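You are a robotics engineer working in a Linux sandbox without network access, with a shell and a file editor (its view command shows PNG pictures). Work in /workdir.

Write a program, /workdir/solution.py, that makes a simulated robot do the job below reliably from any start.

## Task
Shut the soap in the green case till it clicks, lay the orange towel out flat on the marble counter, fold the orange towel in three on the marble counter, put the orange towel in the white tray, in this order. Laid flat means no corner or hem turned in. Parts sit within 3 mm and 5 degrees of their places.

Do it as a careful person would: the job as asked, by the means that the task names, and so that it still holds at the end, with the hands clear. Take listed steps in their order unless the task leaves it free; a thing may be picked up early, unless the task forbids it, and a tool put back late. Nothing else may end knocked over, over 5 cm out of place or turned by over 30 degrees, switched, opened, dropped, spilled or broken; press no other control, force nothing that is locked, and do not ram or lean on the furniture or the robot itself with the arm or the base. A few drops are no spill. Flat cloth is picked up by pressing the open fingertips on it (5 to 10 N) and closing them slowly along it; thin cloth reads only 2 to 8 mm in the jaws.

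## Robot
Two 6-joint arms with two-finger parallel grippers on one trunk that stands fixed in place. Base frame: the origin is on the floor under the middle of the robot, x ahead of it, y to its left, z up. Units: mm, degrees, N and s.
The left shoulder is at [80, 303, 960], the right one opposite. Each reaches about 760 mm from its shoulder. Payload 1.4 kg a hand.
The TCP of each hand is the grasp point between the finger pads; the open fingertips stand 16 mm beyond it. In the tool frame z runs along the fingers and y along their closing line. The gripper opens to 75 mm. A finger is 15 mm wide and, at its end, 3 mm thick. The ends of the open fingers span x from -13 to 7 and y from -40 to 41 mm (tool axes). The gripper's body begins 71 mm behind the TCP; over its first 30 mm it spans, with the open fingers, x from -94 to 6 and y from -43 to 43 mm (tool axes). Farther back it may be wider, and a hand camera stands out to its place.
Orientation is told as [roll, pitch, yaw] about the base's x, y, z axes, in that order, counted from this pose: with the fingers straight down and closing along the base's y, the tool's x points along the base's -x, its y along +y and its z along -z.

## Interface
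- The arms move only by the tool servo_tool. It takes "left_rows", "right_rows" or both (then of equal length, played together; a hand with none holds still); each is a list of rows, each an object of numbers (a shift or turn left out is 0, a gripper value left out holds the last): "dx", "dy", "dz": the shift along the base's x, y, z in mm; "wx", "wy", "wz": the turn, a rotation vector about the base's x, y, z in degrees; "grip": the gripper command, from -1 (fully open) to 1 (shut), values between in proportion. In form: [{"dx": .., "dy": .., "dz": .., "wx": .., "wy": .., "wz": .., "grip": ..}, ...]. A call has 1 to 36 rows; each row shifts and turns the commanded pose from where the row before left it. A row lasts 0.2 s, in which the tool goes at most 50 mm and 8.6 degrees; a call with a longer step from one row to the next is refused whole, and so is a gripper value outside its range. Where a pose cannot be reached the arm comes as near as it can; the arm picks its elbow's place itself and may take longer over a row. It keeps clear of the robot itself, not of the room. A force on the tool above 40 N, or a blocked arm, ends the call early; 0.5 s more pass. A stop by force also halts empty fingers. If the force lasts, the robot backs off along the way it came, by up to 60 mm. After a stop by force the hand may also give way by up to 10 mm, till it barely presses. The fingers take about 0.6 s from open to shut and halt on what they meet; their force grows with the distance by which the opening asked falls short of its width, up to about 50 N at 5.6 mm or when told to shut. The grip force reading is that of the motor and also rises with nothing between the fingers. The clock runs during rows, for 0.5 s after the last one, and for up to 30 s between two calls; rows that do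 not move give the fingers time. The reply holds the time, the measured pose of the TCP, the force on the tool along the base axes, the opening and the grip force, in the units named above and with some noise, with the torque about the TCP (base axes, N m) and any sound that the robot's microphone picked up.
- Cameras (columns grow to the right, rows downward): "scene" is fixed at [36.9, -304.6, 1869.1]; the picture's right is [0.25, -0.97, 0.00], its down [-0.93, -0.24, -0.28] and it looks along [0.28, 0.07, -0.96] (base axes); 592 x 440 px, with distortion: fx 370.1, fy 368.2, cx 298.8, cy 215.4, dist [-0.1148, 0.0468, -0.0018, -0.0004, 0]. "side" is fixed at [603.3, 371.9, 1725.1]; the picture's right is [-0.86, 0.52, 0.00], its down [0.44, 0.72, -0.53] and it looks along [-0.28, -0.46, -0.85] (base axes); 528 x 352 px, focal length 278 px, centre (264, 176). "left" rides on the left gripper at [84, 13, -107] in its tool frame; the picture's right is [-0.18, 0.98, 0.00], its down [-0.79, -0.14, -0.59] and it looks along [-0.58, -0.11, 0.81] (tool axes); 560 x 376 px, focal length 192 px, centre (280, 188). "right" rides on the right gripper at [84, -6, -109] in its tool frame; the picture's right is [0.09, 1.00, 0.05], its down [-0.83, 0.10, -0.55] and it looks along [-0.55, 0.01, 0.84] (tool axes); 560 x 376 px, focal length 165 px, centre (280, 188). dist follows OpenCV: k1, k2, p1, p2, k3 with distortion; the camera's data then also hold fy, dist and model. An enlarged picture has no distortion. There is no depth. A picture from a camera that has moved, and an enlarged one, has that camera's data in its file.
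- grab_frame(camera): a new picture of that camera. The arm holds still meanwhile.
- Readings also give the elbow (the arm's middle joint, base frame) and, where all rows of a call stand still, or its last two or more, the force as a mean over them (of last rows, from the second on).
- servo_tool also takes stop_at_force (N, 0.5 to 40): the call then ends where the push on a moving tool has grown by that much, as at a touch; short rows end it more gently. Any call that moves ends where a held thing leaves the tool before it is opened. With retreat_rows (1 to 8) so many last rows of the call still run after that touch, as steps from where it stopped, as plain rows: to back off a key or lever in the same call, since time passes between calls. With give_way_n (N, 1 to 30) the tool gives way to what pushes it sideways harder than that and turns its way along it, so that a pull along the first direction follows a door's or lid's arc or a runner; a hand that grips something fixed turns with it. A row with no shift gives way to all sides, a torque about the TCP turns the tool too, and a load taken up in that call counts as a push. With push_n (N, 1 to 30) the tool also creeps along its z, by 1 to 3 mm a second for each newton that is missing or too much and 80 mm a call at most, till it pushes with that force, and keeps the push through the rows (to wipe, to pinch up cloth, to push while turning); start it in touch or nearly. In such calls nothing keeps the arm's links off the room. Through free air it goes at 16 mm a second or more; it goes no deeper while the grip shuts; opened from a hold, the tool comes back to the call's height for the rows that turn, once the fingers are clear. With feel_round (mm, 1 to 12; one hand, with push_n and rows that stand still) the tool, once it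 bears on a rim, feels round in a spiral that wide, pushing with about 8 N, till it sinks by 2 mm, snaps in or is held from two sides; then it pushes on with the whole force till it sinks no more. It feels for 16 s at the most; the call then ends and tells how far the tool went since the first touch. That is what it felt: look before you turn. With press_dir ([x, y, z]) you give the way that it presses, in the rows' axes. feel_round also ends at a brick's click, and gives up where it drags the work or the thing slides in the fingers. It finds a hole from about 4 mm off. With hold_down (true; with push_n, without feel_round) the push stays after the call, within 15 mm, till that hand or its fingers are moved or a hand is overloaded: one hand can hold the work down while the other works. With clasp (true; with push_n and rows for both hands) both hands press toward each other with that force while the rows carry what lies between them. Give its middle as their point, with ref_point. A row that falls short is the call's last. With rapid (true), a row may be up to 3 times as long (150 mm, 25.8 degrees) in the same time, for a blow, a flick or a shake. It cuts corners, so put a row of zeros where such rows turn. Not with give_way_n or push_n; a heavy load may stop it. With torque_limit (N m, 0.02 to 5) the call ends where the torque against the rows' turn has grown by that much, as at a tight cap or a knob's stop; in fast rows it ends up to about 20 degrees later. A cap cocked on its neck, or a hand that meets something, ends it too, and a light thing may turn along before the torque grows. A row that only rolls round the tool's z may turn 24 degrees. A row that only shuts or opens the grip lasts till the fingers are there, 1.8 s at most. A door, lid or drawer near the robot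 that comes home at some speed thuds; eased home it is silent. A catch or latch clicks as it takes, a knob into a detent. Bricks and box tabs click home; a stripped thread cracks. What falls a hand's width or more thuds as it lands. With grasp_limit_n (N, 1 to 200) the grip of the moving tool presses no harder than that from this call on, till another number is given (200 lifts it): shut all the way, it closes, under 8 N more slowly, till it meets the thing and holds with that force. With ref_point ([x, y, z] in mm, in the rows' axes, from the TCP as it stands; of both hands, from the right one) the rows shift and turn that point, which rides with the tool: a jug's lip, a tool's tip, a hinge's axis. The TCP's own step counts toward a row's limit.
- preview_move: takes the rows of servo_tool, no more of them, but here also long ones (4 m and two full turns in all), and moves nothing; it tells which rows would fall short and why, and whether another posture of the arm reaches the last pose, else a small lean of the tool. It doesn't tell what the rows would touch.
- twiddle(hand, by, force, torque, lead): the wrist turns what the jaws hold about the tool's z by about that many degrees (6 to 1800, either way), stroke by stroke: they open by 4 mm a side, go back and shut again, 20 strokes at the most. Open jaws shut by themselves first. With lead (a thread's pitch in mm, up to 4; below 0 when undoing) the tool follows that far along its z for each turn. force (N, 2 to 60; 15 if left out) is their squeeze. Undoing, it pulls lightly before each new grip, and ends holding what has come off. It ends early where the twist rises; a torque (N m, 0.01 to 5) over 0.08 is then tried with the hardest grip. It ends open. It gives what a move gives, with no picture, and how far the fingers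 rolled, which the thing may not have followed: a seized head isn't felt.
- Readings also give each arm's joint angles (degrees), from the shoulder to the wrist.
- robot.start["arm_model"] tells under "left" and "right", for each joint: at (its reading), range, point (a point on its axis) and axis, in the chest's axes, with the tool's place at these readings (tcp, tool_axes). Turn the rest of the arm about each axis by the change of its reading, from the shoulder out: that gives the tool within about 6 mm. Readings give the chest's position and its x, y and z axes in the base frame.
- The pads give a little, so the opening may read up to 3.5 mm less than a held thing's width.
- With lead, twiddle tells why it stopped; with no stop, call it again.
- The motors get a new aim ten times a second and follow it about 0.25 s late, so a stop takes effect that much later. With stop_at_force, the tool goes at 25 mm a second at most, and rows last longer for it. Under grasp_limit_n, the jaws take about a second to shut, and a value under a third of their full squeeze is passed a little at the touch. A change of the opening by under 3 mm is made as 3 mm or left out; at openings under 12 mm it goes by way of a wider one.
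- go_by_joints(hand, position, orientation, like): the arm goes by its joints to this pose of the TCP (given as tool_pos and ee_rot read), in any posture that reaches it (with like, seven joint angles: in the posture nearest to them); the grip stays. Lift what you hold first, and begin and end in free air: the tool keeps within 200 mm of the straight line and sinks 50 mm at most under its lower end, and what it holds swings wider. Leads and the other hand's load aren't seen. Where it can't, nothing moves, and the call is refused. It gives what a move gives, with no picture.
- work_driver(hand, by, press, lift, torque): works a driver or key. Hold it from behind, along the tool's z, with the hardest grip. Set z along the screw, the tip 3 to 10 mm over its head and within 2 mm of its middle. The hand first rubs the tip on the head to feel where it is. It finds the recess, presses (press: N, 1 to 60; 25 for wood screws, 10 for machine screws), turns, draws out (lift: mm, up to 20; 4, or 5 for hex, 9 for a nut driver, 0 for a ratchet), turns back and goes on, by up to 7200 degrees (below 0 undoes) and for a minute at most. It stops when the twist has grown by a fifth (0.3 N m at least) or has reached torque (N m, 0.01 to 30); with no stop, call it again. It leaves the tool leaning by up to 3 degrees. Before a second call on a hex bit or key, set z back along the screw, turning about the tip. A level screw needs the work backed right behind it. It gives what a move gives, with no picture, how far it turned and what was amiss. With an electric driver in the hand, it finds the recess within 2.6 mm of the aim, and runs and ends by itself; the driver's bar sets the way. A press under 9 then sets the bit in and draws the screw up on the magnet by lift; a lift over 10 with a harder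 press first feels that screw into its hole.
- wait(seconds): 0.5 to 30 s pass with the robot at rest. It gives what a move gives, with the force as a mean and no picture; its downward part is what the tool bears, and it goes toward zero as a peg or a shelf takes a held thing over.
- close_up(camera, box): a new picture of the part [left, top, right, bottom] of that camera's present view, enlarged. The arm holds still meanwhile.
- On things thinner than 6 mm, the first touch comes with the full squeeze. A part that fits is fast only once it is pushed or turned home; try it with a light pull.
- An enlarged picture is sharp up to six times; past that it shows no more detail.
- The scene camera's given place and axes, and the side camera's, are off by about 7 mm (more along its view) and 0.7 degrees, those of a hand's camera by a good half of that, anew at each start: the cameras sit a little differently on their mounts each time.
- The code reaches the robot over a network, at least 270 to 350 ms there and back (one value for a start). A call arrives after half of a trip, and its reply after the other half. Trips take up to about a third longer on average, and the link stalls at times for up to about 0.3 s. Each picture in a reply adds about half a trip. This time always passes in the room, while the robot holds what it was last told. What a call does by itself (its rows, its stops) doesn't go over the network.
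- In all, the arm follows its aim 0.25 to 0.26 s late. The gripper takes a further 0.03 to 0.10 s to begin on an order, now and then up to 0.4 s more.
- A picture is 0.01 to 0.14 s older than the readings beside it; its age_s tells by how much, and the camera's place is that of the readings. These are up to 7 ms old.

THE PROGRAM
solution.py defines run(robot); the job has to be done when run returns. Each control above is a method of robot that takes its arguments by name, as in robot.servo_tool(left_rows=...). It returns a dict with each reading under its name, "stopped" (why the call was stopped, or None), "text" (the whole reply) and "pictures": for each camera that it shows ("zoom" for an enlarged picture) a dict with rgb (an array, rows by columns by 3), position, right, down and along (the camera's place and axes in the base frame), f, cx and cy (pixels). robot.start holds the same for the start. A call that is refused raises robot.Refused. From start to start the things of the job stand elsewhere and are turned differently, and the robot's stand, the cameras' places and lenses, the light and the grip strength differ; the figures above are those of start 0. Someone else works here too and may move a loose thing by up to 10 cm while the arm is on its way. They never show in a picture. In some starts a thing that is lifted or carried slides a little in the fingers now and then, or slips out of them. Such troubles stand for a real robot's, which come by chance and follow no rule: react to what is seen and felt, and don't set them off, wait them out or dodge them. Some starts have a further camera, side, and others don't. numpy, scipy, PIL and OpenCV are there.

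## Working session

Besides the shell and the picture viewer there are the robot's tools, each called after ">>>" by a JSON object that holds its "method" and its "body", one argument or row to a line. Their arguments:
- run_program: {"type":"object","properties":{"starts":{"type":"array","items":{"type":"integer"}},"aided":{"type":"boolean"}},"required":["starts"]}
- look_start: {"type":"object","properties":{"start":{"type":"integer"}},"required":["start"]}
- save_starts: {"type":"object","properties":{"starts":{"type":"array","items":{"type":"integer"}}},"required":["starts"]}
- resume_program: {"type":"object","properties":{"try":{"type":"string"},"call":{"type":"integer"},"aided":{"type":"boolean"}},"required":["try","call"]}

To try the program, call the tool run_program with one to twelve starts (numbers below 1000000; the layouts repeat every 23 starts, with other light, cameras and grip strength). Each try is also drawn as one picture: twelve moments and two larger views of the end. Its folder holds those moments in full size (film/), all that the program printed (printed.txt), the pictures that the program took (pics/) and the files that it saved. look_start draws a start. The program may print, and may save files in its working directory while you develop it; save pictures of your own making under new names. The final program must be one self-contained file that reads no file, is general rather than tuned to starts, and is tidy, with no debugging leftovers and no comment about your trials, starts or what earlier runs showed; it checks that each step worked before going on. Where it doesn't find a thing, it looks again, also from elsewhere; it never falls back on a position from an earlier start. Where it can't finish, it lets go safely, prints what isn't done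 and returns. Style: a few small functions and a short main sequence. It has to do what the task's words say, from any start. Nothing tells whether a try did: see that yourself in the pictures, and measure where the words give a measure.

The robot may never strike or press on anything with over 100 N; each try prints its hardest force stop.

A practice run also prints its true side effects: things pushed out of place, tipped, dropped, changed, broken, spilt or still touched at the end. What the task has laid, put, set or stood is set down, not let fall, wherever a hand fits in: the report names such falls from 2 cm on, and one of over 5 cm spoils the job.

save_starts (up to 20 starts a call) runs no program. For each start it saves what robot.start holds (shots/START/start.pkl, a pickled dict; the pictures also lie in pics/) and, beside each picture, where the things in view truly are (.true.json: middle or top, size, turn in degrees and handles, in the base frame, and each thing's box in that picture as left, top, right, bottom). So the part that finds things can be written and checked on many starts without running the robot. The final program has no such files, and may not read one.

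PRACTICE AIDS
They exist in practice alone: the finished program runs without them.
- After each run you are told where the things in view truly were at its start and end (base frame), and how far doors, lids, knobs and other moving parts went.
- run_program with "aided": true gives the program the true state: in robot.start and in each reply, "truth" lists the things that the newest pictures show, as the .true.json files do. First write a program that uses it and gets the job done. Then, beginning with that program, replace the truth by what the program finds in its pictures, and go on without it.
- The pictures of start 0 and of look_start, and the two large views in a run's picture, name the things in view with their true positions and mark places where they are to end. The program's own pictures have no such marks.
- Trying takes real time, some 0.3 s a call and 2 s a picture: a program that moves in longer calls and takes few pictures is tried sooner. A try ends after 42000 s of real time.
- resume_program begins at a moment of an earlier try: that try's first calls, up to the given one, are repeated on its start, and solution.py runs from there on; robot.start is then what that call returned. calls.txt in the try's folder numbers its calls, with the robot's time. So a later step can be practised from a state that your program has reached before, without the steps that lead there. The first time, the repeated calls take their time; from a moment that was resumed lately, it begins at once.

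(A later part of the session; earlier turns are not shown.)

>>> {"method": "run_program", "body": {
  "starts": [181,182,183,184,185,186]
}}

```text
start 181: the program ran to its end; ended at 1223 s after 571 calls; force stops 0; side effects: soap cake on the floor; picture: runs/122_start181/film.png
truly, at the start (base frame, mm): green soap case middle [573.0, 206.0, 787.0], turned 21.0 degrees; small soap cake middle [514.0, 170.0, 789.0], turned -153.0 degrees; soap case lid middle [694.0, 189.0, 788.0], turned 153.0 degrees; orange towel middle [547.0, -344.0, 789.0], its own corners [[530.0, -246.0, 775.0], [625.0, -361.0, 775.0], [700.0, -395.0, 775.0], [401.0, -388.0, 777.0]], 38% lying open; marble counter top [605.0, 249.0, 772.0], turned -94.0 degrees; white tray top [643.0, 426.0, 776.0], turned -4.0 degrees
truly, at the end (base frame, mm): green soap case middle [271.0, 379.0, 16.0], turned 122.0 degrees; small soap cake middle [344.0, 586.0, 18.0], turned -1.0 degrees; soap case lid middle [575.0, 193.0, 788.0], turned 157.0 degrees; orange towel middle [547.0, -344.0, 789.0], its own corners [[530.0, -246.0, 775.0], [625.0, -361.0, 775.0], [700.0, -395.0, 775.0], [401.0, -388.0, 777.0]], 38% lying open; marble counter top [605.0, 249.0, 772.0], turned -94.0 degrees; white tray top [643.0, 426.0, 776.0], turned -4.0 degrees
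truly, parts that move: top hearing drawer slides from 0 (shut) to 380 (open) mm: 0 at the start, 0 to 0 on the way, 0 at the end; crusher lever turns from 0 (shut) to 80 (open) degrees: 80 at the start, 80 to 80 on the way, 80 at the end; sunday lid turns from 0 (shut) to 115 (open) degrees: -0 at the start, -0 to -0 on the way, -0 at the end; monday lid turns from 0 (shut) to 115 (open) degrees: -0 at the start, -0 to -0 on the way, -0 at the end; tuesday lid turns from 0 (shut) to 115 (open) degrees: -0 at the start, -0 to -0 on the way, -0 at the end; wednesday lid turns from 0 (shut) to 115 (open) degrees: -0 at the start, -0 to -0 on the way, -0 at the end; thursday lid turns from 0 (shut) to 115 (open) degrees: -0 at the start, -0 to -0 on the way, -0 at the end; friday lid turns from 0 (shut) to 115 (open) degrees: -0 at the start, -0 to -0 on the way, -0 at the end
Stopped: the lid does not click shut. Not done: shutting the soap in its case; laying the towel flat, folding it and putting it in the tray.

start 182: the program ran to its end; ended at 729 s after 360 calls; force stops 0; side effects: none; picture: runs/122_start182/film.png
truly, at the start (base frame, mm): green soap case middle [461.0, 213.0, 787.0], turned -177.0 degrees; small soap cake middle [380.0, 235.0, 789.0], turned 158.0 degrees; soap case lid middle [560.0, 235.0, 788.0], turned -99.0 degrees; orange towel middle [475.0, -295.0, 792.0], its own corners [[432.0, -208.0, 775.0], [554.0, -292.0, 775.0], [614.0, -283.0, 804.0], [376.0, -368.0, 776.0]], 33% lying open; marble counter top [472.0, 261.0, 772.0], turned -89.0 degrees; white tray top [493.0, 442.0, 776.0], turned -1.0 degrees; white tray middle [493.0, 442.0, 785.0], turned -1.0 degrees; soap board middle [472.0, 231.0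, 775.0], turned -14.0 degrees; tablet counting tray middle [632.0, -116.0, 777.0], turned -93.0 degrees; friday lid middle [366.0, 491.0, 569.0], turned to -0.0 degrees (shut 0.0, open 115.0); thursday lid middle [365.0, 519.0, 569.0], turned to -0.0 degrees (shut 0.0, open 115.0); saturday lid middle [368.0, 463.0, 569.0], turned to -0.0 degrees (shut 0.0, open 115.0); wednesday lid middle [363.0, 547.0, 569.0], turned to -0.0 degrees (shut 0.0, open 115.0)
truly, at the end (base frame, mm): green soap case middle [457.0, 191.0, 787.0], turned -174.0 degrees; small soap cake middle [457.0, 195.0, 794.0], turned 8.0 degrees; soap case lid middle [457.0, 191.0, 800.0], turned -174.0 degrees; orange towel middle [491.0, 442.0, 786.0], its own corners [[618.0, 390.0, 786.0], [616.0, 486.0, 803.0], [374.0, 502.0, 808.0], [375.0, 402.0, 785.0]], 37% lying open; marble counter top [472.0, 261.0, 772.0], turned -89.0 degrees; white tray top [493.0, 442.0, 776.0], turned -1.0 degrees; grey face flannel middle [481.0, -524.0, 778.0], its own corners [[585.0, -560.0, 775.0], [584.0, -559.0, 781.0], [387.0, -574.0, 781.0], [387.0, -577.0, 775.0]], 55% lying open
truly, parts that move: friday lid turns from 0 (shut) to 115 (open) degrees: -0 at the start, -0 to -0 on the way, -0 at the end; thursday lid turns from 0 (shut) to 115 (open) degrees: -0 at the start, -0 to -0 on the way, -0 at the end; saturday lid turns from 0 (shut) to 115 (open) degrees: -0 at the start, -0 to -0 on the way, -0 at the end; wednesday lid turns from 0 (shut) to 115 (open) degrees: -0 at the start, -0 to -0 on the way, -0 at the end; top hearing drawer slides from 0 (shut) to 380 (open) mm: 0 at the start, 0 to 0 on the way, 0 at the end; sunday lid turns from 0 (shut) to 115 (open) degrees: -0 at the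 start, -0 to -0 on the way, -0 at the end; crusher lever turns from 0 (shut) to 80 (open) degrees: 80 at the start, 80 to 80 on the way, 80 at the end; monday lid turns from 0 (shut) to 115 (open) degrees: -0 at the start, -0 to -0 on the way, -0 at the end
Done: shutting the soap in its case
Done: laying the towel flat, folding it and putting it in the tray

start 183: the program ran to its end; ended at 1057 s after 556 calls; force stops 0; side effects: none; picture: runs/122_start183/film.png
truly, at the start (base frame, mm): green soap case middle [582.0, 54.0, 774.0], turned -15.0 degrees; small soap cake middle [486.0, 15.0, 776.0], turned 10.0 degrees; soap case lid middle [662.0, 33.0, 775.0], turned -172.0 degrees; orange towel middle [523.0, -480.0, 778.0], its own corners [[492.0, -387.0, 762.0], [602.0, -489.0, 762.0], [643.0, -494.0, 801.0], [415.0, -543.0, 763.0]], 32% lying open; marble counter top [579.0, 66.0, 759.0], turned -96.0 degrees; white tray top [607.0, 235.0, 763.0], turned -10.0 degrees; white tray middle [607.0, 235.0, 771.0], turned -10.0 degrees; tablet counting tray middle [681.0, -328.0, 764.0], turned -65.0 degrees
truly, at the end (base frame, mm): green soap case middle [527.0, 74.0, 774.0], turned 66.0 degrees; small soap cake middle [527.0, 74.0, 780.0], turned 67.0 degrees; soap case lid middle [527.0, 74.0, 787.0], turned -114.0 degrees; orange towel middle [598.0, 221.0, 772.0], its own corners [[700.0, 134.0, 776.0], [727.0, 254.0, 792.0], [494.0, 321.0, 774.0], [463.0, 204.0, 773.0]], 36% lying open; marble counter top [579.0, 66.0, 759.0], turned -96.0 degrees; white tray top [607.0, 235.0, 763.0], turned -10.0 degrees
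truly, parts that move: top hearing drawer slides from 0 (shut) to 380 (open) mm: 50.9 at the start, 50.9 to 50.9 on the way, 50.9 at the end; crusher lever turns from 0 (shut) to 80 (open) degrees: 80 at the start, 80 to 80 on the way, 80 at the end; sunday lid turns from 0 (shut) to 115 (open) degrees: -0 at the start, -0 to -0 on the way, -0 at the end; monday lid turns from 0 (shut) to 115 (open) degrees: -0 at the start, -0 to -0 on the way, -0 at the end; top tablet drawer slides from 0 (shut) to 380 (open) mm: 0 at the start, 0 to 0 on the way, 0 at the end; water thermometer power button slides from 0 (shut) to 3 (open) mm: -0 at the start, -0 to -0 on the way, -0 at the end; tuesday lid turns from 0 (shut) to 115 (open) degrees: -0 at the start, -0 to -0 on the way, -0 at the end; wednesday lid turns from 0 (shut) to 115 (open) degrees: -0 at the start, -0 to -0 on the way, -0 at the end
Done: shutting the soap in its case
Done: laying the towel flat, folding it and putting it in the tray

start 184: the program ran to its end; ended at 763 s after 400 calls; force stops 0; side effects: none; picture: runs/122_start184/film.png
truly, at the start (base frame, mm): green soap case middle [474.0, -38.0, 775.0], turned 76.0 degrees; small soap cake middle [371.0, -25.0, 777.0], turned 22.0 degrees; soap case lid middle [587.0, -108.0, 774.0], turned 137.0 degrees; orange towel middle [462.0, -630.0, 779.0], its own corners [[427.0, -539.0, 763.0], [540.0, -635.0, 763.0], [623.0, -632.0, 768.0], [351.0, -697.0, 764.0]], 33% lying open; marble counter top [494.0, -35.0, 760.0], turned -94.0 degrees; white tray top [528.0, 137.0, 764.0], turned -4.0 degrees; white tray middle [528.0, 137.0, 773.0], turned -4.0 degrees; soap board middle [484.0, -44.0, 763.0], turned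 -3.0 degrees; tablet counting tray middle [612.0, -416.0, 765.0], turned -94.0 degrees; sunday lid middle [400.0, 345.0, 557.0], turned to -0.0 degrees (shut 0.0, open 115.0); monday lid middle [399.0, 317.0, 557.0], turned to -0.0 degrees (shut 0.0, open 115.0); tuesday lid middle [398.0, 289.0, 557.0], turned to -0.0 degrees (shut 0.0, open 115.0); blue face flannel middle [697.0, 339.0, 766.0], its own corners [[660.0, 253.0, 763.0], [661.0, 255.0, 769.0], [661.0, 422.0, 769.0], [657.0, 422.0, 763.0]], 56% lying open; wednesday lid middle [397.0, 261.0, 557.0], turned to -0.0 degrees (shut 0.0, open 115.0)
truly, at the end (base frame, mm): green soap case middle [482.0, -39.0, 775.0], turned 75.0 degrees; small soap cake middle [482.0, -39.0, 782.0], turned 77.0 degrees; soap case lid middle [482.0, -39.0, 788.0], turned 75.0 degrees; orange towel middle [531.0, 140.0, 776.0], its own corners [[428.0, 83.0, 773.0], [421.0, 192.0, 784.0], [663.0, 173.0, 785.0], [649.0, 113.0, 773.0]], 35% lying open; marble counter top [494.0, -35.0, 760.0], turned -94.0 degrees; white tray top [528.0, 137.0, 764.0], turned -4.0 degrees
truly, parts that move: sunday lid turns from 0 (shut) to 115 (open) degrees: -0 at the start, -0 to -0 on the way, -0 at the end; monday lid turns from 0 (shut) to 115 (open) degrees: -0 at the start, -0 to -0 on the way, -0 at the end; tuesday lid turns from 0 (shut) to 115 (open) degrees: -0 at the start, -0 to -0 on the way, -0 at the end; wednesday lid turns from 0 (shut) to 115 (open) degrees: -0 at the start, -0 to -0 on the way, -0 at the end; top hearing drawer slides from 0 (shut) to 380 (open) mm: 0 at the start, 0 to 0 on the way, 0 at the end; crusher lever turns from 0 (shut) to 80 (open) degrees: 80 at the start, 80 to 80 on the way, 80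 at the end; top tablet drawer slides from 0 (shut) to 380 (open) mm: 72.7 at the start, 72.7 to 72.7 on the way, 72.7 at the end; saturday lid turns from 0 (shut) to 115 (open) degrees: -0 at the start, -0 to -0 on the way, -0 at the end
Done: shutting the soap in its case
Done: laying the towel flat, folding it and putting it in the tray

start 185: the program ran to its end; ended at 1589 s after 728 calls; force stops 0; side effects: none; picture: runs/122_start185/film.png
truly, at the start (base frame, mm): green soap case middle [431.0, 259.0, 778.0], turned 7.0 degrees; small soap cake middle [340.0, 224.0, 780.0], turned 83.0 degrees; soap case lid middle [551.0, 227.0, 778.0], turned -123.0 degrees; orange towel middle [526.0, -292.0, 782.0], its own corners [[474.0, -215.0, 766.0], [607.0, -278.0, 766.0], [691.0, -264.0, 770.0], [441.0, -381.0, 769.0]], 33% lying open; marble counter top [437.0, 301.0, 763.0], turned -84.0 degrees; white tray top [450.0, 465.0, 767.0], turned 5.0 degrees; white tray middle [450.0, 465.0, 776.0], turned 5.0 degrees; soap board middle [439.0, 272.0, 766.0], turned 1.0 degrees; tablet counting tray middle [621.0, -61.0, 768.0], turned -29.0 degrees; medicine cup middle [623.0, -200.0, 783.0], turned 23.0 degrees; rechargeable battery middle [323.0, 18.0, 562.0], turned 159.0 degrees; comb middle [622.0, 522.0, 766.0], turned -86.0 degrees; rechargeable battery middle [360.0, 20.0, 562.0], turned -110.0 degrees
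truly, at the end (base frame, mm): green soap case middle [431.0, 247.0, 778.0], turned 7.0 degrees; small soap cake middle [432.0, 246.0, 785.0], turned 7.0 degrees; soap case lid middle [431.0, 247.0, 791.0], turned -173.0 degrees; orange towel middle [451.0, 463.0, 777.0], its own corners [[340.0, 523.0, 791.0], [338.0, 411.0, 776.0], [573.0, 412.0, 778.0], [576.0, 517.0, 790.0]], 35% lying open; marble counter top [437.0, 301.0, 763.0], turned -84.0 degrees; white tray top [450.0, 465.0, 767.0], turned 5.0 degrees; white tray middle [450.0, 465.0, 776.0], turned 5.0 degrees
truly, parts that move: top hearing drawer slides from 0 (shut) to 380 (open) mm: 74.3 at the start, 74.3 to 74.3 on the way, 74.3 at the end; crusher lever turns from 0 (shut) to 80 (open) degrees: 80 at the start, 80 to 80 on the way, 80 at the end; monday lid turns from 0 (shut) to 115 (open) degrees: -0 at the start, -0 to -0 on the way, -0 at the end; tuesday lid turns from 0 (shut) to 115 (open) degrees: -0 at the start, -0 to -0 on the way, -0 at the end; top tablet drawer slides from 0 (shut) to 380 (open) mm: 0 at the start, 0 to 0 on the way, 0 at the end; sunday lid turns from 0 (shut) to 115 (open) degrees: -0 at the start, -0 to -0 on the way, -0 at the end; friday lid turns from 0 (shut) to 115 (open) degrees: -0 at the start, -0 to -0 on the way, -0 at the end; ultraviolet sanitiser start button slides from 0 (shut) to 3 (open) mm: -0 at the start, -0 to -0 on the way, -0 at the end
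Done: shutting the soap in its case
Done: laying the towel flat, folding it and putting it in the tray

start 186: the program ran to its end; ended at 560 s after 290 calls; force stops 0; side effects: none; picture: runs/122_start186/film.png
truly, at the start (base frame, mm): green soap case middle [408.0, 226.0, 780.0], turned -20.0 degrees; small soap cake middle [329.0, 233.0, 781.0], turned -12.0 degrees; soap case lid middle [498.0, 213.0, 780.0], turned -7.0 degrees; orange towel middle [452.0, -304.0, 783.0], its own corners [[411.0, -213.0, 767.0], [531.0, -300.0, 767.0], [613.0, -312.0, 772.0], [331.0, -389.0, 767.0]], 36% lying open; marble counter top [416.0, 263.0, 765.0], turned -87.0 degrees; white tray top [418.0, 451.0, 768.0], turned 3.0 degrees; white tray middle [418.0, 451.0, 777.0], turned 3.0 degrees; soap board middle [426.0, 215.0, 767.0], turned -11.0 degrees; tablet counting tray middle [583.0, -108.0, 769.0], turned -80.0 degrees; blue face flannel middle [567.0, 662.0, 770.0], its own corners [[542.0, 572.0, 767.0], [543.0, 573.0, 773.0], [520.0, 739.0, 773.0], [517.0, 738.0, 767.0]], 56% lying open; top tablet drawer middle [392.0, 477.0, 582.0], slid to 43.7 (shut 0.0, open 380.0); comb middle [624.0, 478.0, 767.0], turned -89.0 degrees
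truly, at the end (base frame, mm): green soap case middle [409.0, 235.0, 780.0], turned -21.0 degrees; small soap cake middle [410.0, 235.0, 786.0], turned -21.0 degrees; soap case lid middle [409.0, 235.0, 793.0], turned -21.0 degrees; orange towel middle [423.0, 450.0, 778.0], its own corners [[554.0, 398.0, 779.0], [530.0, 506.0, 788.0], [305.0, 500.0, 790.0], [305.0, 397.0, 780.0]], 36% lying open; marble counter top [416.0, 263.0, 765.0], turned -87.0 degrees; white tray top [418.0, 451.0, 768.0], turned 3.0 degrees; white tray middle [418.0, 451.0, 777.0], turned 3.0 degrees; grey face flannel middle [452.0, -521.0, 770.0], its own corners [[557.0, -553.0, 767.0], [556.0, -552.0, 773.0], [360.0, -573.0, 773.0], [359.0, -577.0, 767.0]], 55% lying open
truly, parts that move: top tablet drawer slides from 0 (shut) to 380 (open) mm: 43.7 at the start, 43.7 to 43.7 on the way, 43.7 at the end; top hearing drawer slides from 0 (shut) to 380 (open) mm: 0 at the start, 0 to 0 on the way, 0 at the end; crusher lever turns from 0 (shut) to 80 (open) degrees: 80 at the start, 80 to 80 on the way, 80 at the end; sunday lid turns from 0 (shut) to 115 (open) degrees: -0 at the start, -0 to -0 on the way, -0 at the end; monday lid turns from 0 (shut) to 115 (open) degrees: -0 at the start, -0 to -0 on the way, -0 at the end; tuesday lid turns from 0 (shut) to 115 (open) degrees: -0 at the start, -0 to -0 on the way, -0 at the end; wednesday lid turns from 0 (shut) to 115 (open) degrees: -0 at the start, -0 to -0 on the way, -0 at the end; thursday lid turns from 0 (shut) to 115 (open) degrees: -0 at the start, -0 to -0 on the way, -0 at the end
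Done: shutting the soap in its case
Done: laying the towel flat, folding it and putting it in the tray
```

```bash
cd /workdir; ls runs/122_start181; cat runs/122_start181/printed.txt | head -30; wc -l src/*.py solution.py
```

```text
calls.txt
film
film.png
pics
printed.txt
solution.py
Stopped: the lid does not click shut. Not done: shutting the soap in its case; laying the towel flat, folding it and putting it in the tray.
   228 src/a_arm.py
   218 src/b_see.py
   245 src/c_counter.py
   438 src/d_towel.py
   179 src/e_fold.py
   478 src/f_soap.py
    52 src/g_main.py
  1796 solution.py
  3634 total
```

View /workdir/runs/122_start181/film.png

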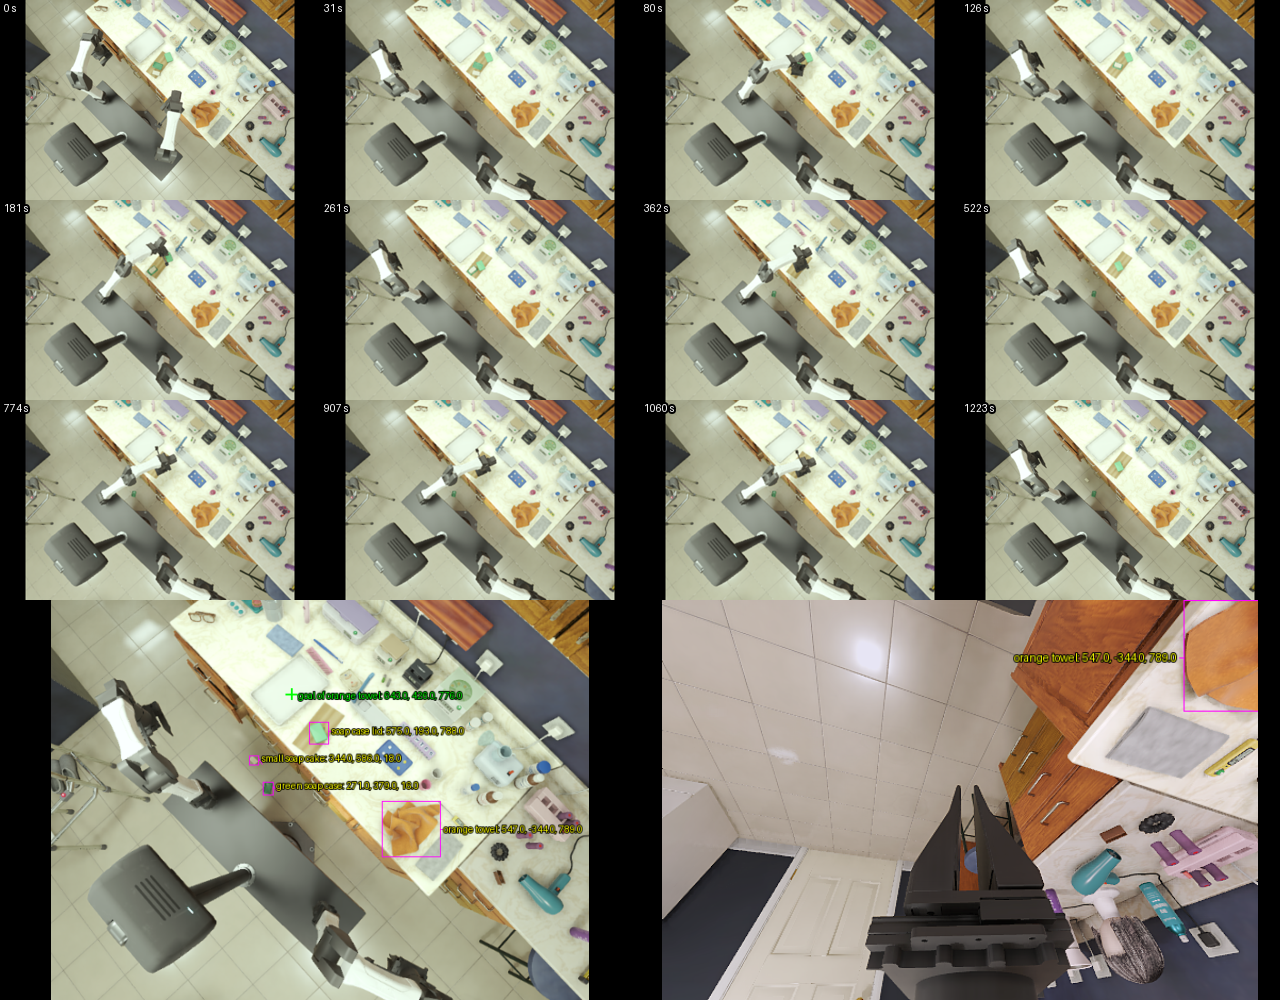

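```bash
cd /workdir; cat src/f_soap.py
```

```text
from e_fold import *


# ---------------------------------------------------------------- the soap and its case

Shape = namedtuple("Shape", "size radius profile")           # the profile lists heights and insets of the wall
Part = namedtuple("Part", "shape foot axes")                 # its x axis runs along its length
Transfer = namedtuple("Transfer", "flaw hand hold part place")   # the hold is the fingertips' pose in the part's axes
SOAP = Shape((62, 36, 22), 5, ((0, 5), (1.5, 1.5), (5, 0), (17, 0), (20.6, 1.3), (22, 4.5)))
CASE = Shape((84, 56, 18), 8.1, ((0, 3.4), (1.5, 1), (5, 0), (10.3, 0), (18, 3.9)))
LID = Shape((84, 56, 20), 7.2, ((0, 0.9), (3.4, 0), (15.6, 0), (18.7, 1.4), (20, 4.8)))
LID_ON_EDGE = Shape((84, 20, 56), 5, ((0, 0), (56, 0)))
BOARD = Shape((240, 110, 6), 5, ((0, 0), (6, 0)))


def surface(shape):
    """Points on the rounded corners of a shape, counted from the middle of its foot."""
    ways = np.array([toward(quarter + angle) for quarter in range(0, 360, 90) for angle in (1, 30, 60, 89)])
    centres = np.sign(ways) * (np.array(shape.size) / 2 - shape.radius)
    return np.concatenate([centres + (shape.radius - inset) * ways + height * UP for height, inset in shape.profile])


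def placed(part, points=None):
    """Points given in the part's own axes, or else its surface, in the base frame."""
    return part.foot + (surface(part.shape) if points is None else points) @ part.axes.T


def contour(camera, part, cover):
    """Points of the part, in its own axes, along its outline where the cover leaves it free; and its normals there."""
    pixels = project(camera, placed(part))
    hull = cv2.convexHull(np.float32(pixels), returnPoints=False)[:, 0]
    hull = np.r_[hull, hull[0]]
    sides = np.diff(pixels[hull], axis=0)
    run = np.r_[0, np.cumsum(np.linalg.norm(sides, axis=1))]
    marks = (np.arange(200) + 0.5) / 200 * run[-1]
    normals = (sides[:, ::-1] * [1, -1] / np.diff(run)[:, None])[np.searchsorted(run, marks) - 1]
    points = np.column_stack([np.interp(marks, run, values) for values in surface(part.shape)[hull].T])
    if cover is None:
        return points, normals
    hull = cv2.convexHull(np.float32(project(camera, placed(cover))))
    inside = np.array([cv2.pointPolygonTest(hull, pixel, True) for pixel in project(camera, placed(part, points))])
    free = inside <= max(-5, np.sort(inside)[10])
    return points[free], normals[free]


def edge_strength(tones, pixels, normals, sigma):
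    """How surely, from 0 to 1, the tones drop at these pixels along the normals."""
    smooth = blur(tones, sigma)
    steps = (sample(smooth, pixels - sigma * normals) - sample(smooth, pixels + sigma * normals)).clip(0).sum(-1)
    return steps / (steps + 0.05)


def refine(camera, guess, cover=None, search=20):
    """The part moved till its outline fits the picture; None if it is not about there."""
    red, green, blue = np.moveaxis(np.log(camera["rgb"] + 6.0), -1, 0)
    tones = np.dstack([green, -green, red - blue, blue - red] if guess.shape is SOAP else [(green - red) / 5] * 2)
    scale, middle = camera["f"] / ((guess.foot - camera["position"]) @ camera["along"]), guess.shape.size[2] / 2

    def moved(change):
        return raised(shifted(guess, *change[:2], middle)._replace(axes=guess.axes @ rot(change[3:])), -middle)

    def drawn(change):
        return project(camera, placed(moved(change), points * (1 + change[2] / 100)))

    def misses(change):
        return np.sum((drawn(change) - edges) * normals, 1)[seen] / scale

    (points, normals), steps = contour(camera, guess, cover), np.linspace(-search, search, 27)
    shifts = np.array(list(product(steps, steps, [0])))
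    strengths = edge_strength(tones, project(camera, placed(guess, points + shifts[:, None])), normals, 0.9 * scale)
    change = np.r_[shifts[strengths.mean(1).argmax()], 0, 0, 0]
    stiffness = np.array([0, 0, 0.1, 3, 3, 0] if cover else [0, 0, 0.1, 0.08, 0.08, 0])
    for search in (5, 3, 2):
        (points, normals), offsets = contour(camera, moved(change), cover), np.arange(-search, search, 0.1)[:, None]
        pixels = drawn(change) + scale * offsets[:, None] * normals
        strengths = edge_strength(tones, pixels, normals, 1.3) * (1 - 0.02 * np.abs(offsets))
        edges, seen = pixels[strengths.argmax(0), np.arange(len(points))], strengths.max(0) > 0.25
        change = optimize.least_squares(lambda c: np.r_[misses(c), np.tile(c * stiffness, 10)], change,
                                        loss="cauchy", f_scale=search / 4).x
    share = np.sum(np.abs(misses(change)) < 1.2) / len(points)
    DBG("fit", camera, guess, cover, change, drawn(change), edges, seen, scale, share)
    part, ray = moved(change), guess.foot - camera["position"]
    nearer = ray * change[2] / 100 / (1 + (ray[2] / 200)**2)
    return part._replace(foot=part.foot - nearer) if share > 0.5 and abs(change[2]) < 10 else None


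def find_part(view, fill, shape, level, least=0.026):
    """The part of this shape whose rim at this level fits a top view best; or None. And the pixels it takes."""
    score, middle, yaw = find_oblong(view, fill, shape.size, np.arange(-90, 90, 3))
    part = Part(shape, middle, rot(UP * yaw))
    DBG("say", "  |", "part", "%.3f" % score)
    if score < least:
        return None, np.zeros_like(view.seen)
    return part._replace(foot=view.lowered(middle, level)), covers(part, view.points, 0)


def find_parts(counter, view):
    """The board, the soap, the case and the lid in a top view, with None for those that do not show."""
    bright, red, yellow = shades(view.rgb, view.seen)
    relief, level = blur(np.abs(blur(bright, 1) - blur(bright, 3)), 1), counter.origin[2]
    over = counter.behind_edge(view)
    green = over & (red < -0.15) & (yellow > -0.05)
    cream = over & (bright > -0.3) & (np.abs(red + yellow - 0.1) < 0.25) & (red > -0.1)
    soap, soapy = find_part(view, cream / (1 + (relief / 0.03)**2), SOAP, level + 24)
    wood = np.where(grown(green | soapy, 2), 0.7, np.clip(16 * (red + yellow) * over - 2, -2, 1))
    (board, _), parts = find_part(view, wood, BOARD, level + 4, 0.012), {SOAP: soap}
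    for _ in range(2):
        whole = ndimage.binary_fill_holes(green | grown(soapy, 3) & grown(green, 8))
        part, inside = find_part(view, whole, LID, level + 15)
        if part and whole[inside].mean() > 0.75:
            shape, green = CASE if relief[grown(inside, -5)].mean() > 0.018 else LID, green & ~grown(inside, 2)
            parts.setdefault(shape, part._replace(shape=shape))
    if LID not in parts:
        parts[LID], _ = find_part(view, green, LID_ON_EDGE, level + 60, 0.04)
    for part in filter(None, parts.values()):
        part.foot[2] = level + BOARD.size[2] * (min(2 * overlap(part, board), 1)**0.4 if board else 1)
    DBG("parts", counter, view, parts, board)
    return board, parts[SOAP], parts.get(CASE), parts.get(LID)


def overlap(part, board):
    """The share of the part's foot that lies over the board."""
    return covers(board, placed(part, np.mgrid[-4.5:5, -4.5:5, :1].reshape(3, -1).T / 9.5 * part.shape.size), 0).mean()


def turned(part, degrees):
    return part._replace(axes=part.axes @ rot(UP * degrees))


def shifted(part, *shift):
    return part._replace(foot=placed(part, np.array(shift)))


def raised(part, height):
    return shifted(part, 0, 0, height)


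def levelled(part):
    middle = part.shape.size[2] / 2
    return raised(raised(part, middle)._replace(axes=rot(UP * heading(part.axes[:, 0]))), -middle)


def covers(part, points, margin):
    """For each point, whether it lies over the part's outline grown by this margin."""
    return np.all((np.abs((points - part.foot) @ part.axes) < np.array(part.shape.size) / 2 + margin)[..., :2], -1)


def reach_for(hand, part, hold, margin=1):
    """The pose in which the hand has this hold on the part, and how far both must tilt outward for the reach."""
    for tilt in range(0, 16, 3):
        axes = rot(toward(heading(part.foot - hand.root) - 90) * tilt) @ part.axes
        tip, axes = part.foot + axes @ hold[0], axes @ hold[1]
        if all(hand.slack(tip + rise * UP, axes) > margin for rise in (-8, 55)):
            break
    return tip, axes, tilt


def plan_transfer(hands, part, place, height=6, awkward=False):
    """A hand and a hold at this height with which it reaches both, each turned end for end to suit it; or None.

    An awkward hold, askew and more tilted, reaches farther."""
    options = []
    for hand, lean, skew in product(hands, range(-10, 31, 5), (0, -20, 20) if awkward else [0]):
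        hold = UP * (height + abs(lean) / 12), tool_axes(skew, lean)
        tilts, turns = zip(*[min((reach_for(hand, turned(end, turn), hold, 3)[2], turn) for turn in (0, 180))
                             for end in (part, place)])
        if tilts[0] <= 6 + 6 * awkward and tilts[1] <= 3 * (part.shape is SOAP) + 6 * awkward:
            flaw = tilts[0] + 3 * tilts[1] + abs(lean - 5) / 5 + abs(skew) / 4
            options.append(Transfer(flaw, hand, hold, *map(turned, (part, place), turns)))
    return min(options, key=lambda option: option.flaw, default=None)


def inspect(hand, part, cover=None, search=20):
    """The part as the hand's camera shows it, or None if it is not about there."""
    tip, axes = hand.pose()
    return refine(hand.picture((placed(part) - tip) @ axes, 10 + search), part, cover, search)


def held(hand, hold, shape):
    tip, axes = hand.pose()
    return Part(shape, tip - axes @ hold[1].T @ hold[0], axes @ hold[1].T)


def seen_hold(hand, hold, shape):
    """The hold as the hand's camera shows it, for the part may slide in the fingers."""
    seen, (tip, axes) = inspect(hand, held(hand, hold, shape), search=8), hand.pose()
    return ((tip - seen.foot) @ seen.axes, seen.axes.T @ axes) if seen else hold


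def hover(hand, part, hold, height, within=np.inf):
    """Brings the hand so far above its hold on the part."""
    tip, axes, _ = reach_for(hand, part, hold)
    return hand.move(tip + height * UP, axes, 80) and hand.settle(within)


def release(hand, opening):
    """Opens the fingers and draws them up."""
    hand.play([grip_row(opening)] + hand.line(hand.goal[0] + 45 * UP, speed=70))
    hand.recheck()
    DBG("true", hand, "free")


def take(counter, plan, lift):
    """Grips the part and lifts it so far; returns the plan with the part as it lay and the true hold, or None."""
    _, hand, hold, part, _ = plan
    width, (tip, axes, _) = part.shape.size[1], reach_for(hand, part, hold)
    DBG("say", "take", plan.flaw, hand.side, rotvec(hold[1] @ DOWN)[1].round())
    skew = abs(hold[1][0, 1])
    hand.play([grip_row(width + 12 + 20 * skew)] + hand.travel(tip + 55 * UP, axes))
    hand.sight(counter.chart)
    part = inspect(hand, part)
    part = part and levelled(part)
    if part and hover(hand, part, hold, 22, 2) and hover(hand, part, hold, 0, 1.5):
        hand.play([grip_row(0)], grasp_limit_n=25)
        tip, axes = hand.pose()
        axes = part.axes.T @ axes
        got = (tip - part.foot) @ part.axes, rot(np.degrees(np.cross(axes[:, 1], hold[1][:, 1]))) @ axes
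        DBG("shut", hand)
        if abs(hand.width() - width) < 4 + 15 * skew and hover(hand, part, hold, lift):
            return plan._replace(part=part, hold=seen_hold(hand, got, part.shape))
    release(hand, width + 12)
    return None


def set_down(plan, place, lift):
    """Sets what the hand still holds down at a place."""
    if plan.hand.width() > 30 and hover(plan.hand, place, plan.hold, lift):
        hover(plan.hand, place, plan.hold, -2)
    release(plan.hand, max(plan.hand.width(), plan.part.shape.size[1]) + 12)


def move_part(counter, plan, lift):
    """Carries a part to its place, if there is a plan for that; tells whether the hand has got hold of it."""
    plan = plan and take(counter, plan, lift)
    if plan:
        set_down(plan, plan.place, lift)
    return bool(plan)


def bring(counter, plan, steps):
    """Carries the part over the case and lowers the fingertips by sight to these heights.

    Returns the case and how far the part is off its middle; or None and infinity."""
    plan = take(counter, plan, 46)
    if not plan:
        return None, np.inf
    _, hand, hold, part, case = plan
    for height, within in steps:
        for _ in range(4):
            gap = height + abs(5 * hold[1][2, 0]) - hold[0][2]
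            arrived = hover(hand, case, hold, gap, within)
            hold = seen_hold(hand, hold, SOAP) if arrived and part.shape is SOAP else hold
            load = held(hand, hold, part.shape)
            case = arrived and inspect(hand, case, load, gap / 2)
            if not case:
                hand.move(np.r_[hand.goal[0][:2], part.foot[2] + hold[0][2] + 46], speed=80)
                set_down(plan, part, 46)
                return None, np.inf
            miss = np.linalg.norm((load.foot - case.foot - gap * UP) * [1, 1, 0.5])
            if miss < within + 0.5:
                break
        DBG("true", hand, "down")
    return case, miss


def put_soap_in(counter, plan):
    """Lets the soap go with the fingertips just over the rim; tells whether it was well aimed."""
    hand, width, (case, miss) = plan.hand, SOAP.size[1], bring(counter, plan, ((54, 4), (36, 1.5), (23.5, 1)))
    if case:
        hand.play([grip_row(width + 5)] + hand.line(hand.goal[0] + 12 * UP, speed=40) + [{}, grip_row(width - 8)])
        release(hand, width + 5)
    return miss < 2.5


def square_up(hand, hold, case, extra):
    """Squeezes lid and case flush at their sides and pushes the lid's end flush, so that it drops over the lip."""
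    hand.play([grip_row(75)])
    hover(hand, case, hold, -1, 2)
    hand.play([grip_row(0)], grasp_limit_n=10)
    DBG("true", hand, "squeezed")
    release(hand, 72)
    hand.play([grip_row(20)])
    for along, height in ((-68, 45), (-68, 17), (extra - 45, 17), (-58, 19), (-58, 45)):
        hover(hand, shifted(case, along, 0, 0), hold, height, 3)
    DBG("true", hand, "pushed")


def press_home(hand, case):
    """Presses on the middle of the lid until it clicks: briefly at first, lest the soap creep off its place."""
    top = raised(case, 32).foot
    hand.play(hand.line(top + 18 * UP, speed=80) + hand.line(top, speed=40))
    for force, pause in ((18, 1), (24, 2), (30, 5)):
        if "snap" in hand.heard or not hand.play(hand.bear_down(force) + [{}] * pause + hand.bear_down(0)):
            break
    DBG("true", hand, force)
    hand.move(top + 50 * UP, speed=100)
    return "snap" in hand.heard


def put_lid_on(counter, plan, extra):
    """Lays the lid on, a little short, pushes it flush, so much extra, and presses it home; tells whether it clicks."""
    hand = plan.hand
    hand.heard, (case, _) = "", bring(counter, plan, ((54, 4), (30, 1)))
    if case:
        if not (hand.move(hand.goal[0] - 10 * UP - (4.5 + extra) * case.axes[:, 0], speed=40) and hand.settle(1.5, 3)):
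            release(hand, 75)
        DBG("true", hand, "down")
        square_up(hand, plan.hold, case, extra)
    return bool(case) and press_home(hand, shifted(case, 5, 0, 0))


def lies_inside(counter, soap, case, within):
    """Whether the soap lies flat and square in the case, within this distance of its middle."""
    if not covers(case, placed(soap), 0).all():
        return False
    pixels = project(counter.robot.start["pictures"]["scene"], placed(case))
    box = np.r_[pixels.min(0) - 15, pixels.max(0) + 15].tolist()
    camera = counter.robot.close_up(camera="scene", box=box)["pictures"]["zoom"]
    seat = raised(case, 4)._replace(shape=SOAP)
    case, soap = refine(camera, case, seat, 5), refine(camera, seat, None, 8)
    DBG("say", "seen", case and soap and np.r_[((levelled(soap).foot - case.foot) @ case.axes)[:2], rotvec(soap.axes @ case.axes.T)[2]])
    return bool(case and soap and np.linalg.norm((levelled(soap).foot - case.foot)[:2]) < within
                and abs(rotvec(soap.axes @ case.axes.T)[2]) < within + 2)


def on_board(board, part):
    return (part.foot - board.foot) @ board.axes


def slide_part(counter, hand, board, part, top, goal):
    """Slides a part to goal by pressing on it, where the board bears it, at this height over its foot."""
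    spot = top * UP
    if part.shape is LID and overlap(part, board) > 0.2:
        spot += placed(board, np.clip(on_board(board, part), [-112, -47, -9], [112, 47, 9])) - part.foot
    poise_to_slide(counter, hand, part.foot + spot, goal - part.foot, 20)
    part = inspect(hand, part)
    if part:
        slide(hand, levelled(part).foot + spot, (goal - part.foot) * [1, 1, 0], 7)


def is_free(part, others, margin):
    return not any(covers(a, placed(b), margin).any() for other in others for a, b in ((part, other), (other, part)))


def nearest_place(hand, board, part, others, beside=False):
    """The free place on the board, or beside it, that is nearest to the arm, with the part turned toward that."""
    lanes = [(-110, -4)] if beside else [(-16, 2), (0, 2), (16, 2)]
    feet = placed(board, np.array([(x, *lane) for x in range(-76, 77, 8) for lane in lanes]))
    places = (Part(part.shape, foot, rot(UP * heading(foot - hand.root)))
              for foot in sorted(feet, key=lambda foot: np.linalg.norm(foot - hand.root)))
    return next((place for place in places if is_free(place, others, 10)), part)


def slide_goal(board, part, others, beside):
    """How far the part can be slid toward the front: along the board or off its side, or round it if it lies off it."""
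    share, (x, y, z) = overlap(part, board), on_board(board, part)
    if 0.15 < share < 0.5:
        x -= 35                                              # no farther, for it may drag the board along
    elif share > 0.15:
        x, y = (x - 20, -110) if beside else (-70, 0)
    else:
        x, y = (max(x - 100, -70), y) if y < -95 else (max(x - 50, 170), -110)
    feet = np.linspace(part.foot, shifted(board, x, y, z).foot, 25)
    blocked = (foot for foot, ahead in zip(feet, feet[1:]) if not is_free(part._replace(foot=ahead), others, 6))
    return next(blocked, feet[-1])


def fetch(counter, hands, board, part, parts, beside=False):
    """Carries a part to where it is easier to reach, or slides it nearer; tells whether either could be done."""
    others = [other for other in parts if not covers(part, other.foot, 0)]
    hand = nearest(hands, board.foot)
    height, top = {SOAP: (12, 22), CASE: (4, 6 if len(others) == 2 else 26), LID: (6, 20)}[part.shape]
    place, goal = nearest_place(hand, board, part, others, beside), slide_goal(board, part, others, beside)
    if np.linalg.norm(place.foot - part.foot) < 25 and abs(place.axes[:, 0] @ part.axes[:, 1]) < 0.45:
        return False
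    can_slide = np.linalg.norm(goal - part.foot) > 20
    plan = plan_transfer(hands, part, place, height, not can_slide or part.shape is LID and overlap(part, board) < 0.75)
    if not move_part(counter, plan, 32) and can_slide:
        park(hands)
        slide_part(counter, nearest(hands, part.foot), board, part, top, goal)
    return bool(plan or can_slide)


def bring_in_reach(counter, hands, board, part, parts):
    """Fetches the case, or clears the board for it, or fetches the part; tells whether any of this could be done."""
    soap, case, lid = parts
    moves = [(part, False), (part, True)] if plan_transfer(hands, case, case) else [(soap, True), (lid, True)]
    moves = [(case, False)] + [move for move in moves if not covers(case, move[0].foot, 0)]
    return any(fetch(counter, hands, board, thing, parts, beside) for thing, beside in moves)


def steady_case(counter, hands, board, soap, case):
    """Slides the case onto the board or off it if it teeters on its edge; tells whether it had to."""
    share, (x, y, _) = overlap(case, board), on_board(board, case)
    if 0 < share < 0.7:
        goal = (np.clip(x, -75, 75), 0) if share > 0.2 else (x + 15 * np.sign(x) * (abs(x) > 120), 1.2 * y)
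        top = 26 if covers(case, soap.foot, 0) else 6
        slide_part(counter, nearest(hands, case.foot), board, case, top, shifted(board, *goal, 0).foot)
    return 0 < share < 0.7


def make_room(counter, plan, board, case, lid):
    """Slides the case or the lid aside if it is in the way of the fingers; tells whether it had to."""
    part = plan.part
    fingers = part.foot + np.outer([1, -1], part.axes[:, 1]) * (part.shape.size[1] / 2 + 4)
    for other in (case, lid):
        if covers(other, fingers, 5).any() and not covers(other, part.foot, 0):
            moved, other = (lid, case) if part.shape is LID else (other, part)
            goal = moved.foot + 15 * unit(moved.foot - other.foot)
            slide_part(counter, plan.hand, board, moved, 20 if moved is lid else 6, goal)
            return True
    return False


def topple(counter, hand, lid):
    """Pushes a lid that stands on its edge over, against the way in which things are slid."""
    way = lid.axes[:, 1] * np.sign(lid.axes[:, 1] @ toward(counter.yaw + 30))
    start = lid.foot - 32 * way + 42 * UP
    poise_to_slide(counter, hand, start, 54 * way, 0)
    hand.play(hand.reach(start, speed=80) + hand.reach(start + 54 * way, speed=30) + hand.rise())


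def take_lid_off(counter, hands, board, lid, old_place):
    """Takes a lid that has not clicked off the case, to where it lay before or to another free place."""
    for place in (old_place, nearest_place(nearest(hands, board.foot), board, lid, [lid])):
        plan = plan_transfer(hands, raised(lid, 15), place, awkward=True)
        if plan:
            return move_part(counter, plan, 35)
    raise Failed("the lid is out of reach")


def look_for_soap(counter, hands, lid_moved):
    """The board, the soap, the case and the lid; the soap and the case are None while the lid covers them."""
    park(hands)
    for view in counter.views(counter.at(190, counter.end + 50, 15), 230):
        board, soap, case, lid = find_parts(counter, view)
        if board and lid and lid_moved and (case is None or covers(case, lid.foot, 0)):
            return board, None, None, lid
        if board and soap and case and lid:
            if covers(case, soap.foot, 0):
                soap.foot[2] = case.foot[2] + (4 if covers(case, placed(soap), -1).all() else 9)
            return board, soap, case, lid
    raise Failed("the soap, its case or its lid is not in sight")


def shut_soap(counter, hands):
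    """Puts the soap into its case and presses the lid on until it clicks."""
    lid_place, inside = None, False
    for attempt in range(DBG("tries", 24)):
        board, soap, case, lid = look_for_soap(counter, hands, lid_place)
        if lid.shape is LID_ON_EDGE:
            topple(counter, nearest(hands, lid.foot), lid)
            continue
        if not case:
            take_lid_off(counter, hands, board, lid, lid_place)
            inside = False
            continue
        if steady_case(counter, hands, board, soap, case):
            continue
        inside = inside and lies_inside(counter, soap, case, 2.5 + attempt / 10)
        part, height = (lid, 6) if inside else (soap, 15.5 if covers(case, soap.foot, 0) else 14)
        plan = plan_transfer(hands, part, case, height)
        wanting = not plan or inside and overlap(case, board) == 0
        if wanting and bring_in_reach(counter, hands, board, part, (soap, case, lid)):
            continue
        if not plan:
            raise Failed("the soap, its case or its lid is out of reach")
        if make_room(counter, plan, board, case, lid):
            continue
        if not inside:
            inside = put_soap_in(counter, plan)
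        elif put_lid_on(counter, plan, 3 if lid_place else 0):
            return
        else:
            lid_place = lid
    raise Failed("the lid does not click shut")
```

```bash
cd /workdir/dev; cat soaps.py; cat calls.py; ls ../runs/122_start181/pics | head -100 | tr '\n' ' '; head -c 1500 ../runs/122_start181/calls.txt
```

```text
"""soaps.py RUNDIR x y first last: top views round the soap board at each look -> v/a.png"""
import sys,json,glob; sys.path[:0]=['/workdir/dev','/workdir/src']
from tops import *
def groups(run):
    fs=sorted(glob.glob(f'/workdir/runs/{run}/pics/*.png'),key=lambda f:int(f.split('/')[-1].split('_')[0]));G=[];prev=False
    for f in fs:
        n=int(f.split('/')[-1].split('_')[0])
        if n==0: continue
        top=pic(f)['position'][2]>1600
        if top and not prev: G.append([n,[],[]])
        G[-1][1 if top else 2].append(f);prev=top
    return G
if __name__=='__main__':
    G=groups(sys.argv[1]);x,y,a,b=map(int,sys.argv[2:6]);ims=[]
    for i,(n,zs,hs) in list(enumerate(G))[a:b]:
        v=TopView([x,y,780],(170,110),1.0)
        for z in zs: v.add(pic(z))
        im=v.rgb.astype('u1').transpose(1,0,2)[::-1,::-1,::-1].copy()
        cv2.putText(im,f'{i} #{n}',(3,14),0,.5,(255,0,0),2);ims.append(im);print(i,n,len(zs),[h.split('/')[-1][:5] for h in hs])
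    ims+=[ims[0]*0]*(-len(ims)%6)
    cv2.imwrite('/workdir/v/a.png',np.vstack([np.hstack(ims[i:i+6]) for i in range(0,len(ims),6)]));print(len(G))
import sys
L=[l.split() for l in open(f'/workdir/runs/{sys.argv[1]}/calls.txt') if l[0].isdigit()]
a,b=map(int,sys.argv[2:4])
print(*[f'{l[0]}:{l[3][0]}{float(l[1])-float(k[1]):.1f}' for k,l in zip(L[a-2:b],L[a-1:b])])
000_left.json 000_left.png 000_right.json 000_right.png 000_scene.json 000_scene.png 000_side.json 000_side.png 002_scene.json 002_scene.png 003_scene.json 003_scene.png 004_zoom.json 004_zoom.png 005_zoom.json 005_zoom.png 006_zoom.json 006_zoom.png 007_zoom.json 007_zoom.png 008_scene.json 008_scene.png 009_zoom.json 009_zoom.png 010_zoom.json 010_zoom.png 011_zoom.json 011_zoom.png 012_zoom.json 012_zoom.png 013_zoom.json 013_zoom.png 014_zoom.json 014_zoom.png 015_zoom.json 015_zoom.png 018_zoom.json 018_zoom.png 019_left.json 019_left.png 027_zoom.json 027_zoom.png 028_right.json 028_right.png 033_zoom.json 033_zoom.png 035_zoom.json 035_zoom.png 036_zoom.json 036_zoom.png 037_zoom.json 037_zoom.png 040_left.json 040_left.png 041_zoom.json 041_zoom.png 057_zoom.json 057_zoom.png 059_zoom.json 059_zoom.png 060_zoom.json 060_zoom.png 069_zoom.json 069_zoom.png 070_zoom.json 070_zoom.png 072_zoom.json 072_zoom.png 073_zoom.json 073_zoom.png 079_zoom.json 079_zoom.png 080_zoom.json 080_zoom.png 081_zoom.json 081_zoom.png 082_zoom.json 082_zoom.png 083_zoom.json 083_zoom.png 087_left.json 087_left.png 088_zoom.json 088_zoom.png 098_zoom.json 098_zoom.png 105_zoom.json 105_zoom.png 106_zoom.json 106_zoom.png 107_zoom.json 107_zoom.png 108_zoom.json 108_zoom.png 109_zoom.json 109_zoom.png 112_left.json 112_left.png 113_zoom.json 113_zoom.png 1 4.4 s servo_tool
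2 4.8 s grab_frame
3 6.2 s grab_frame
4 6.8 s close_up
5 7.4 s close_up
6 8.0 s close_up
7 8.7 s close_up
8 9.4 s grab_frame
9 10.0 s close_up
10 10.5 s close_up
11 11.1 s close_up
12 11.7 s close_up
13 12.3 s close_up
14 12.8 s close_up
15 13.5 s close_up
16 19.7 s servo_tool
17 20.1 s close_up
18 20.6 s grab_frame
19 23.9 s servo_tool
20 25.8 s servo_tool
21 31.4 s servo_tool
22 36.8 s servo_tool
23 37.1 s close_up
24 37.8 s grab_frame
25 41.2 s servo_tool
26 43.1 s servo_tool
27 48.0 s servo_tool
28 48.5 s close_up
29 49.0 s close_up
30 49.6 s close_up
31 50.3 s close_up
32 69.0 s servo_tool
33 69.4 s grab_frame
34 70.1 s close_up
35 71.8 s servo_tool
36 73.1 s servo_tool
37 74.5 s servo_tool
38 75.8 s servo_tool
39 77.1 s servo_tool
40 78.5 s servo_tool
41 79.7 s servo_tool
42 81.0 s servo_tool
43 82.3 s servo_tool
44 83.6 s servo_tool
45 85.3 s servo_tool
46 86.8 s servo_tool
47 87.2 s close_up
48 89.3 s servo_tool
49 89.6 s close_up
50 90.3 s close_up
51 91.8 s servo_tool
52 93.0 s servo_tool
53 94.3 s servo_tool
54 95.6 s servo_tool
55 96.9 s servo_tool
56 98.2 s servo_tool
57 98.6 s close_up
58 99.2 s close_up
59 100.5 s servo_tool
60 101.0 s close_up
61 101.7 s close_up
62 104.5 s servo_tool
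63 106.6 s servo_tool
64 113.7 s servo_tool
65 114.1 s close_up
66 114.6 s close_up
67 115.3 s close_up
68 115.9 s close_up
69 126.4 s close_up
70 134.8 s servo_tool
71 135.2 s grab_frame
72 135.9 s close_up
73 137.5 s servo_tool
74 138.9 s servo_tool
75 140.2 
```

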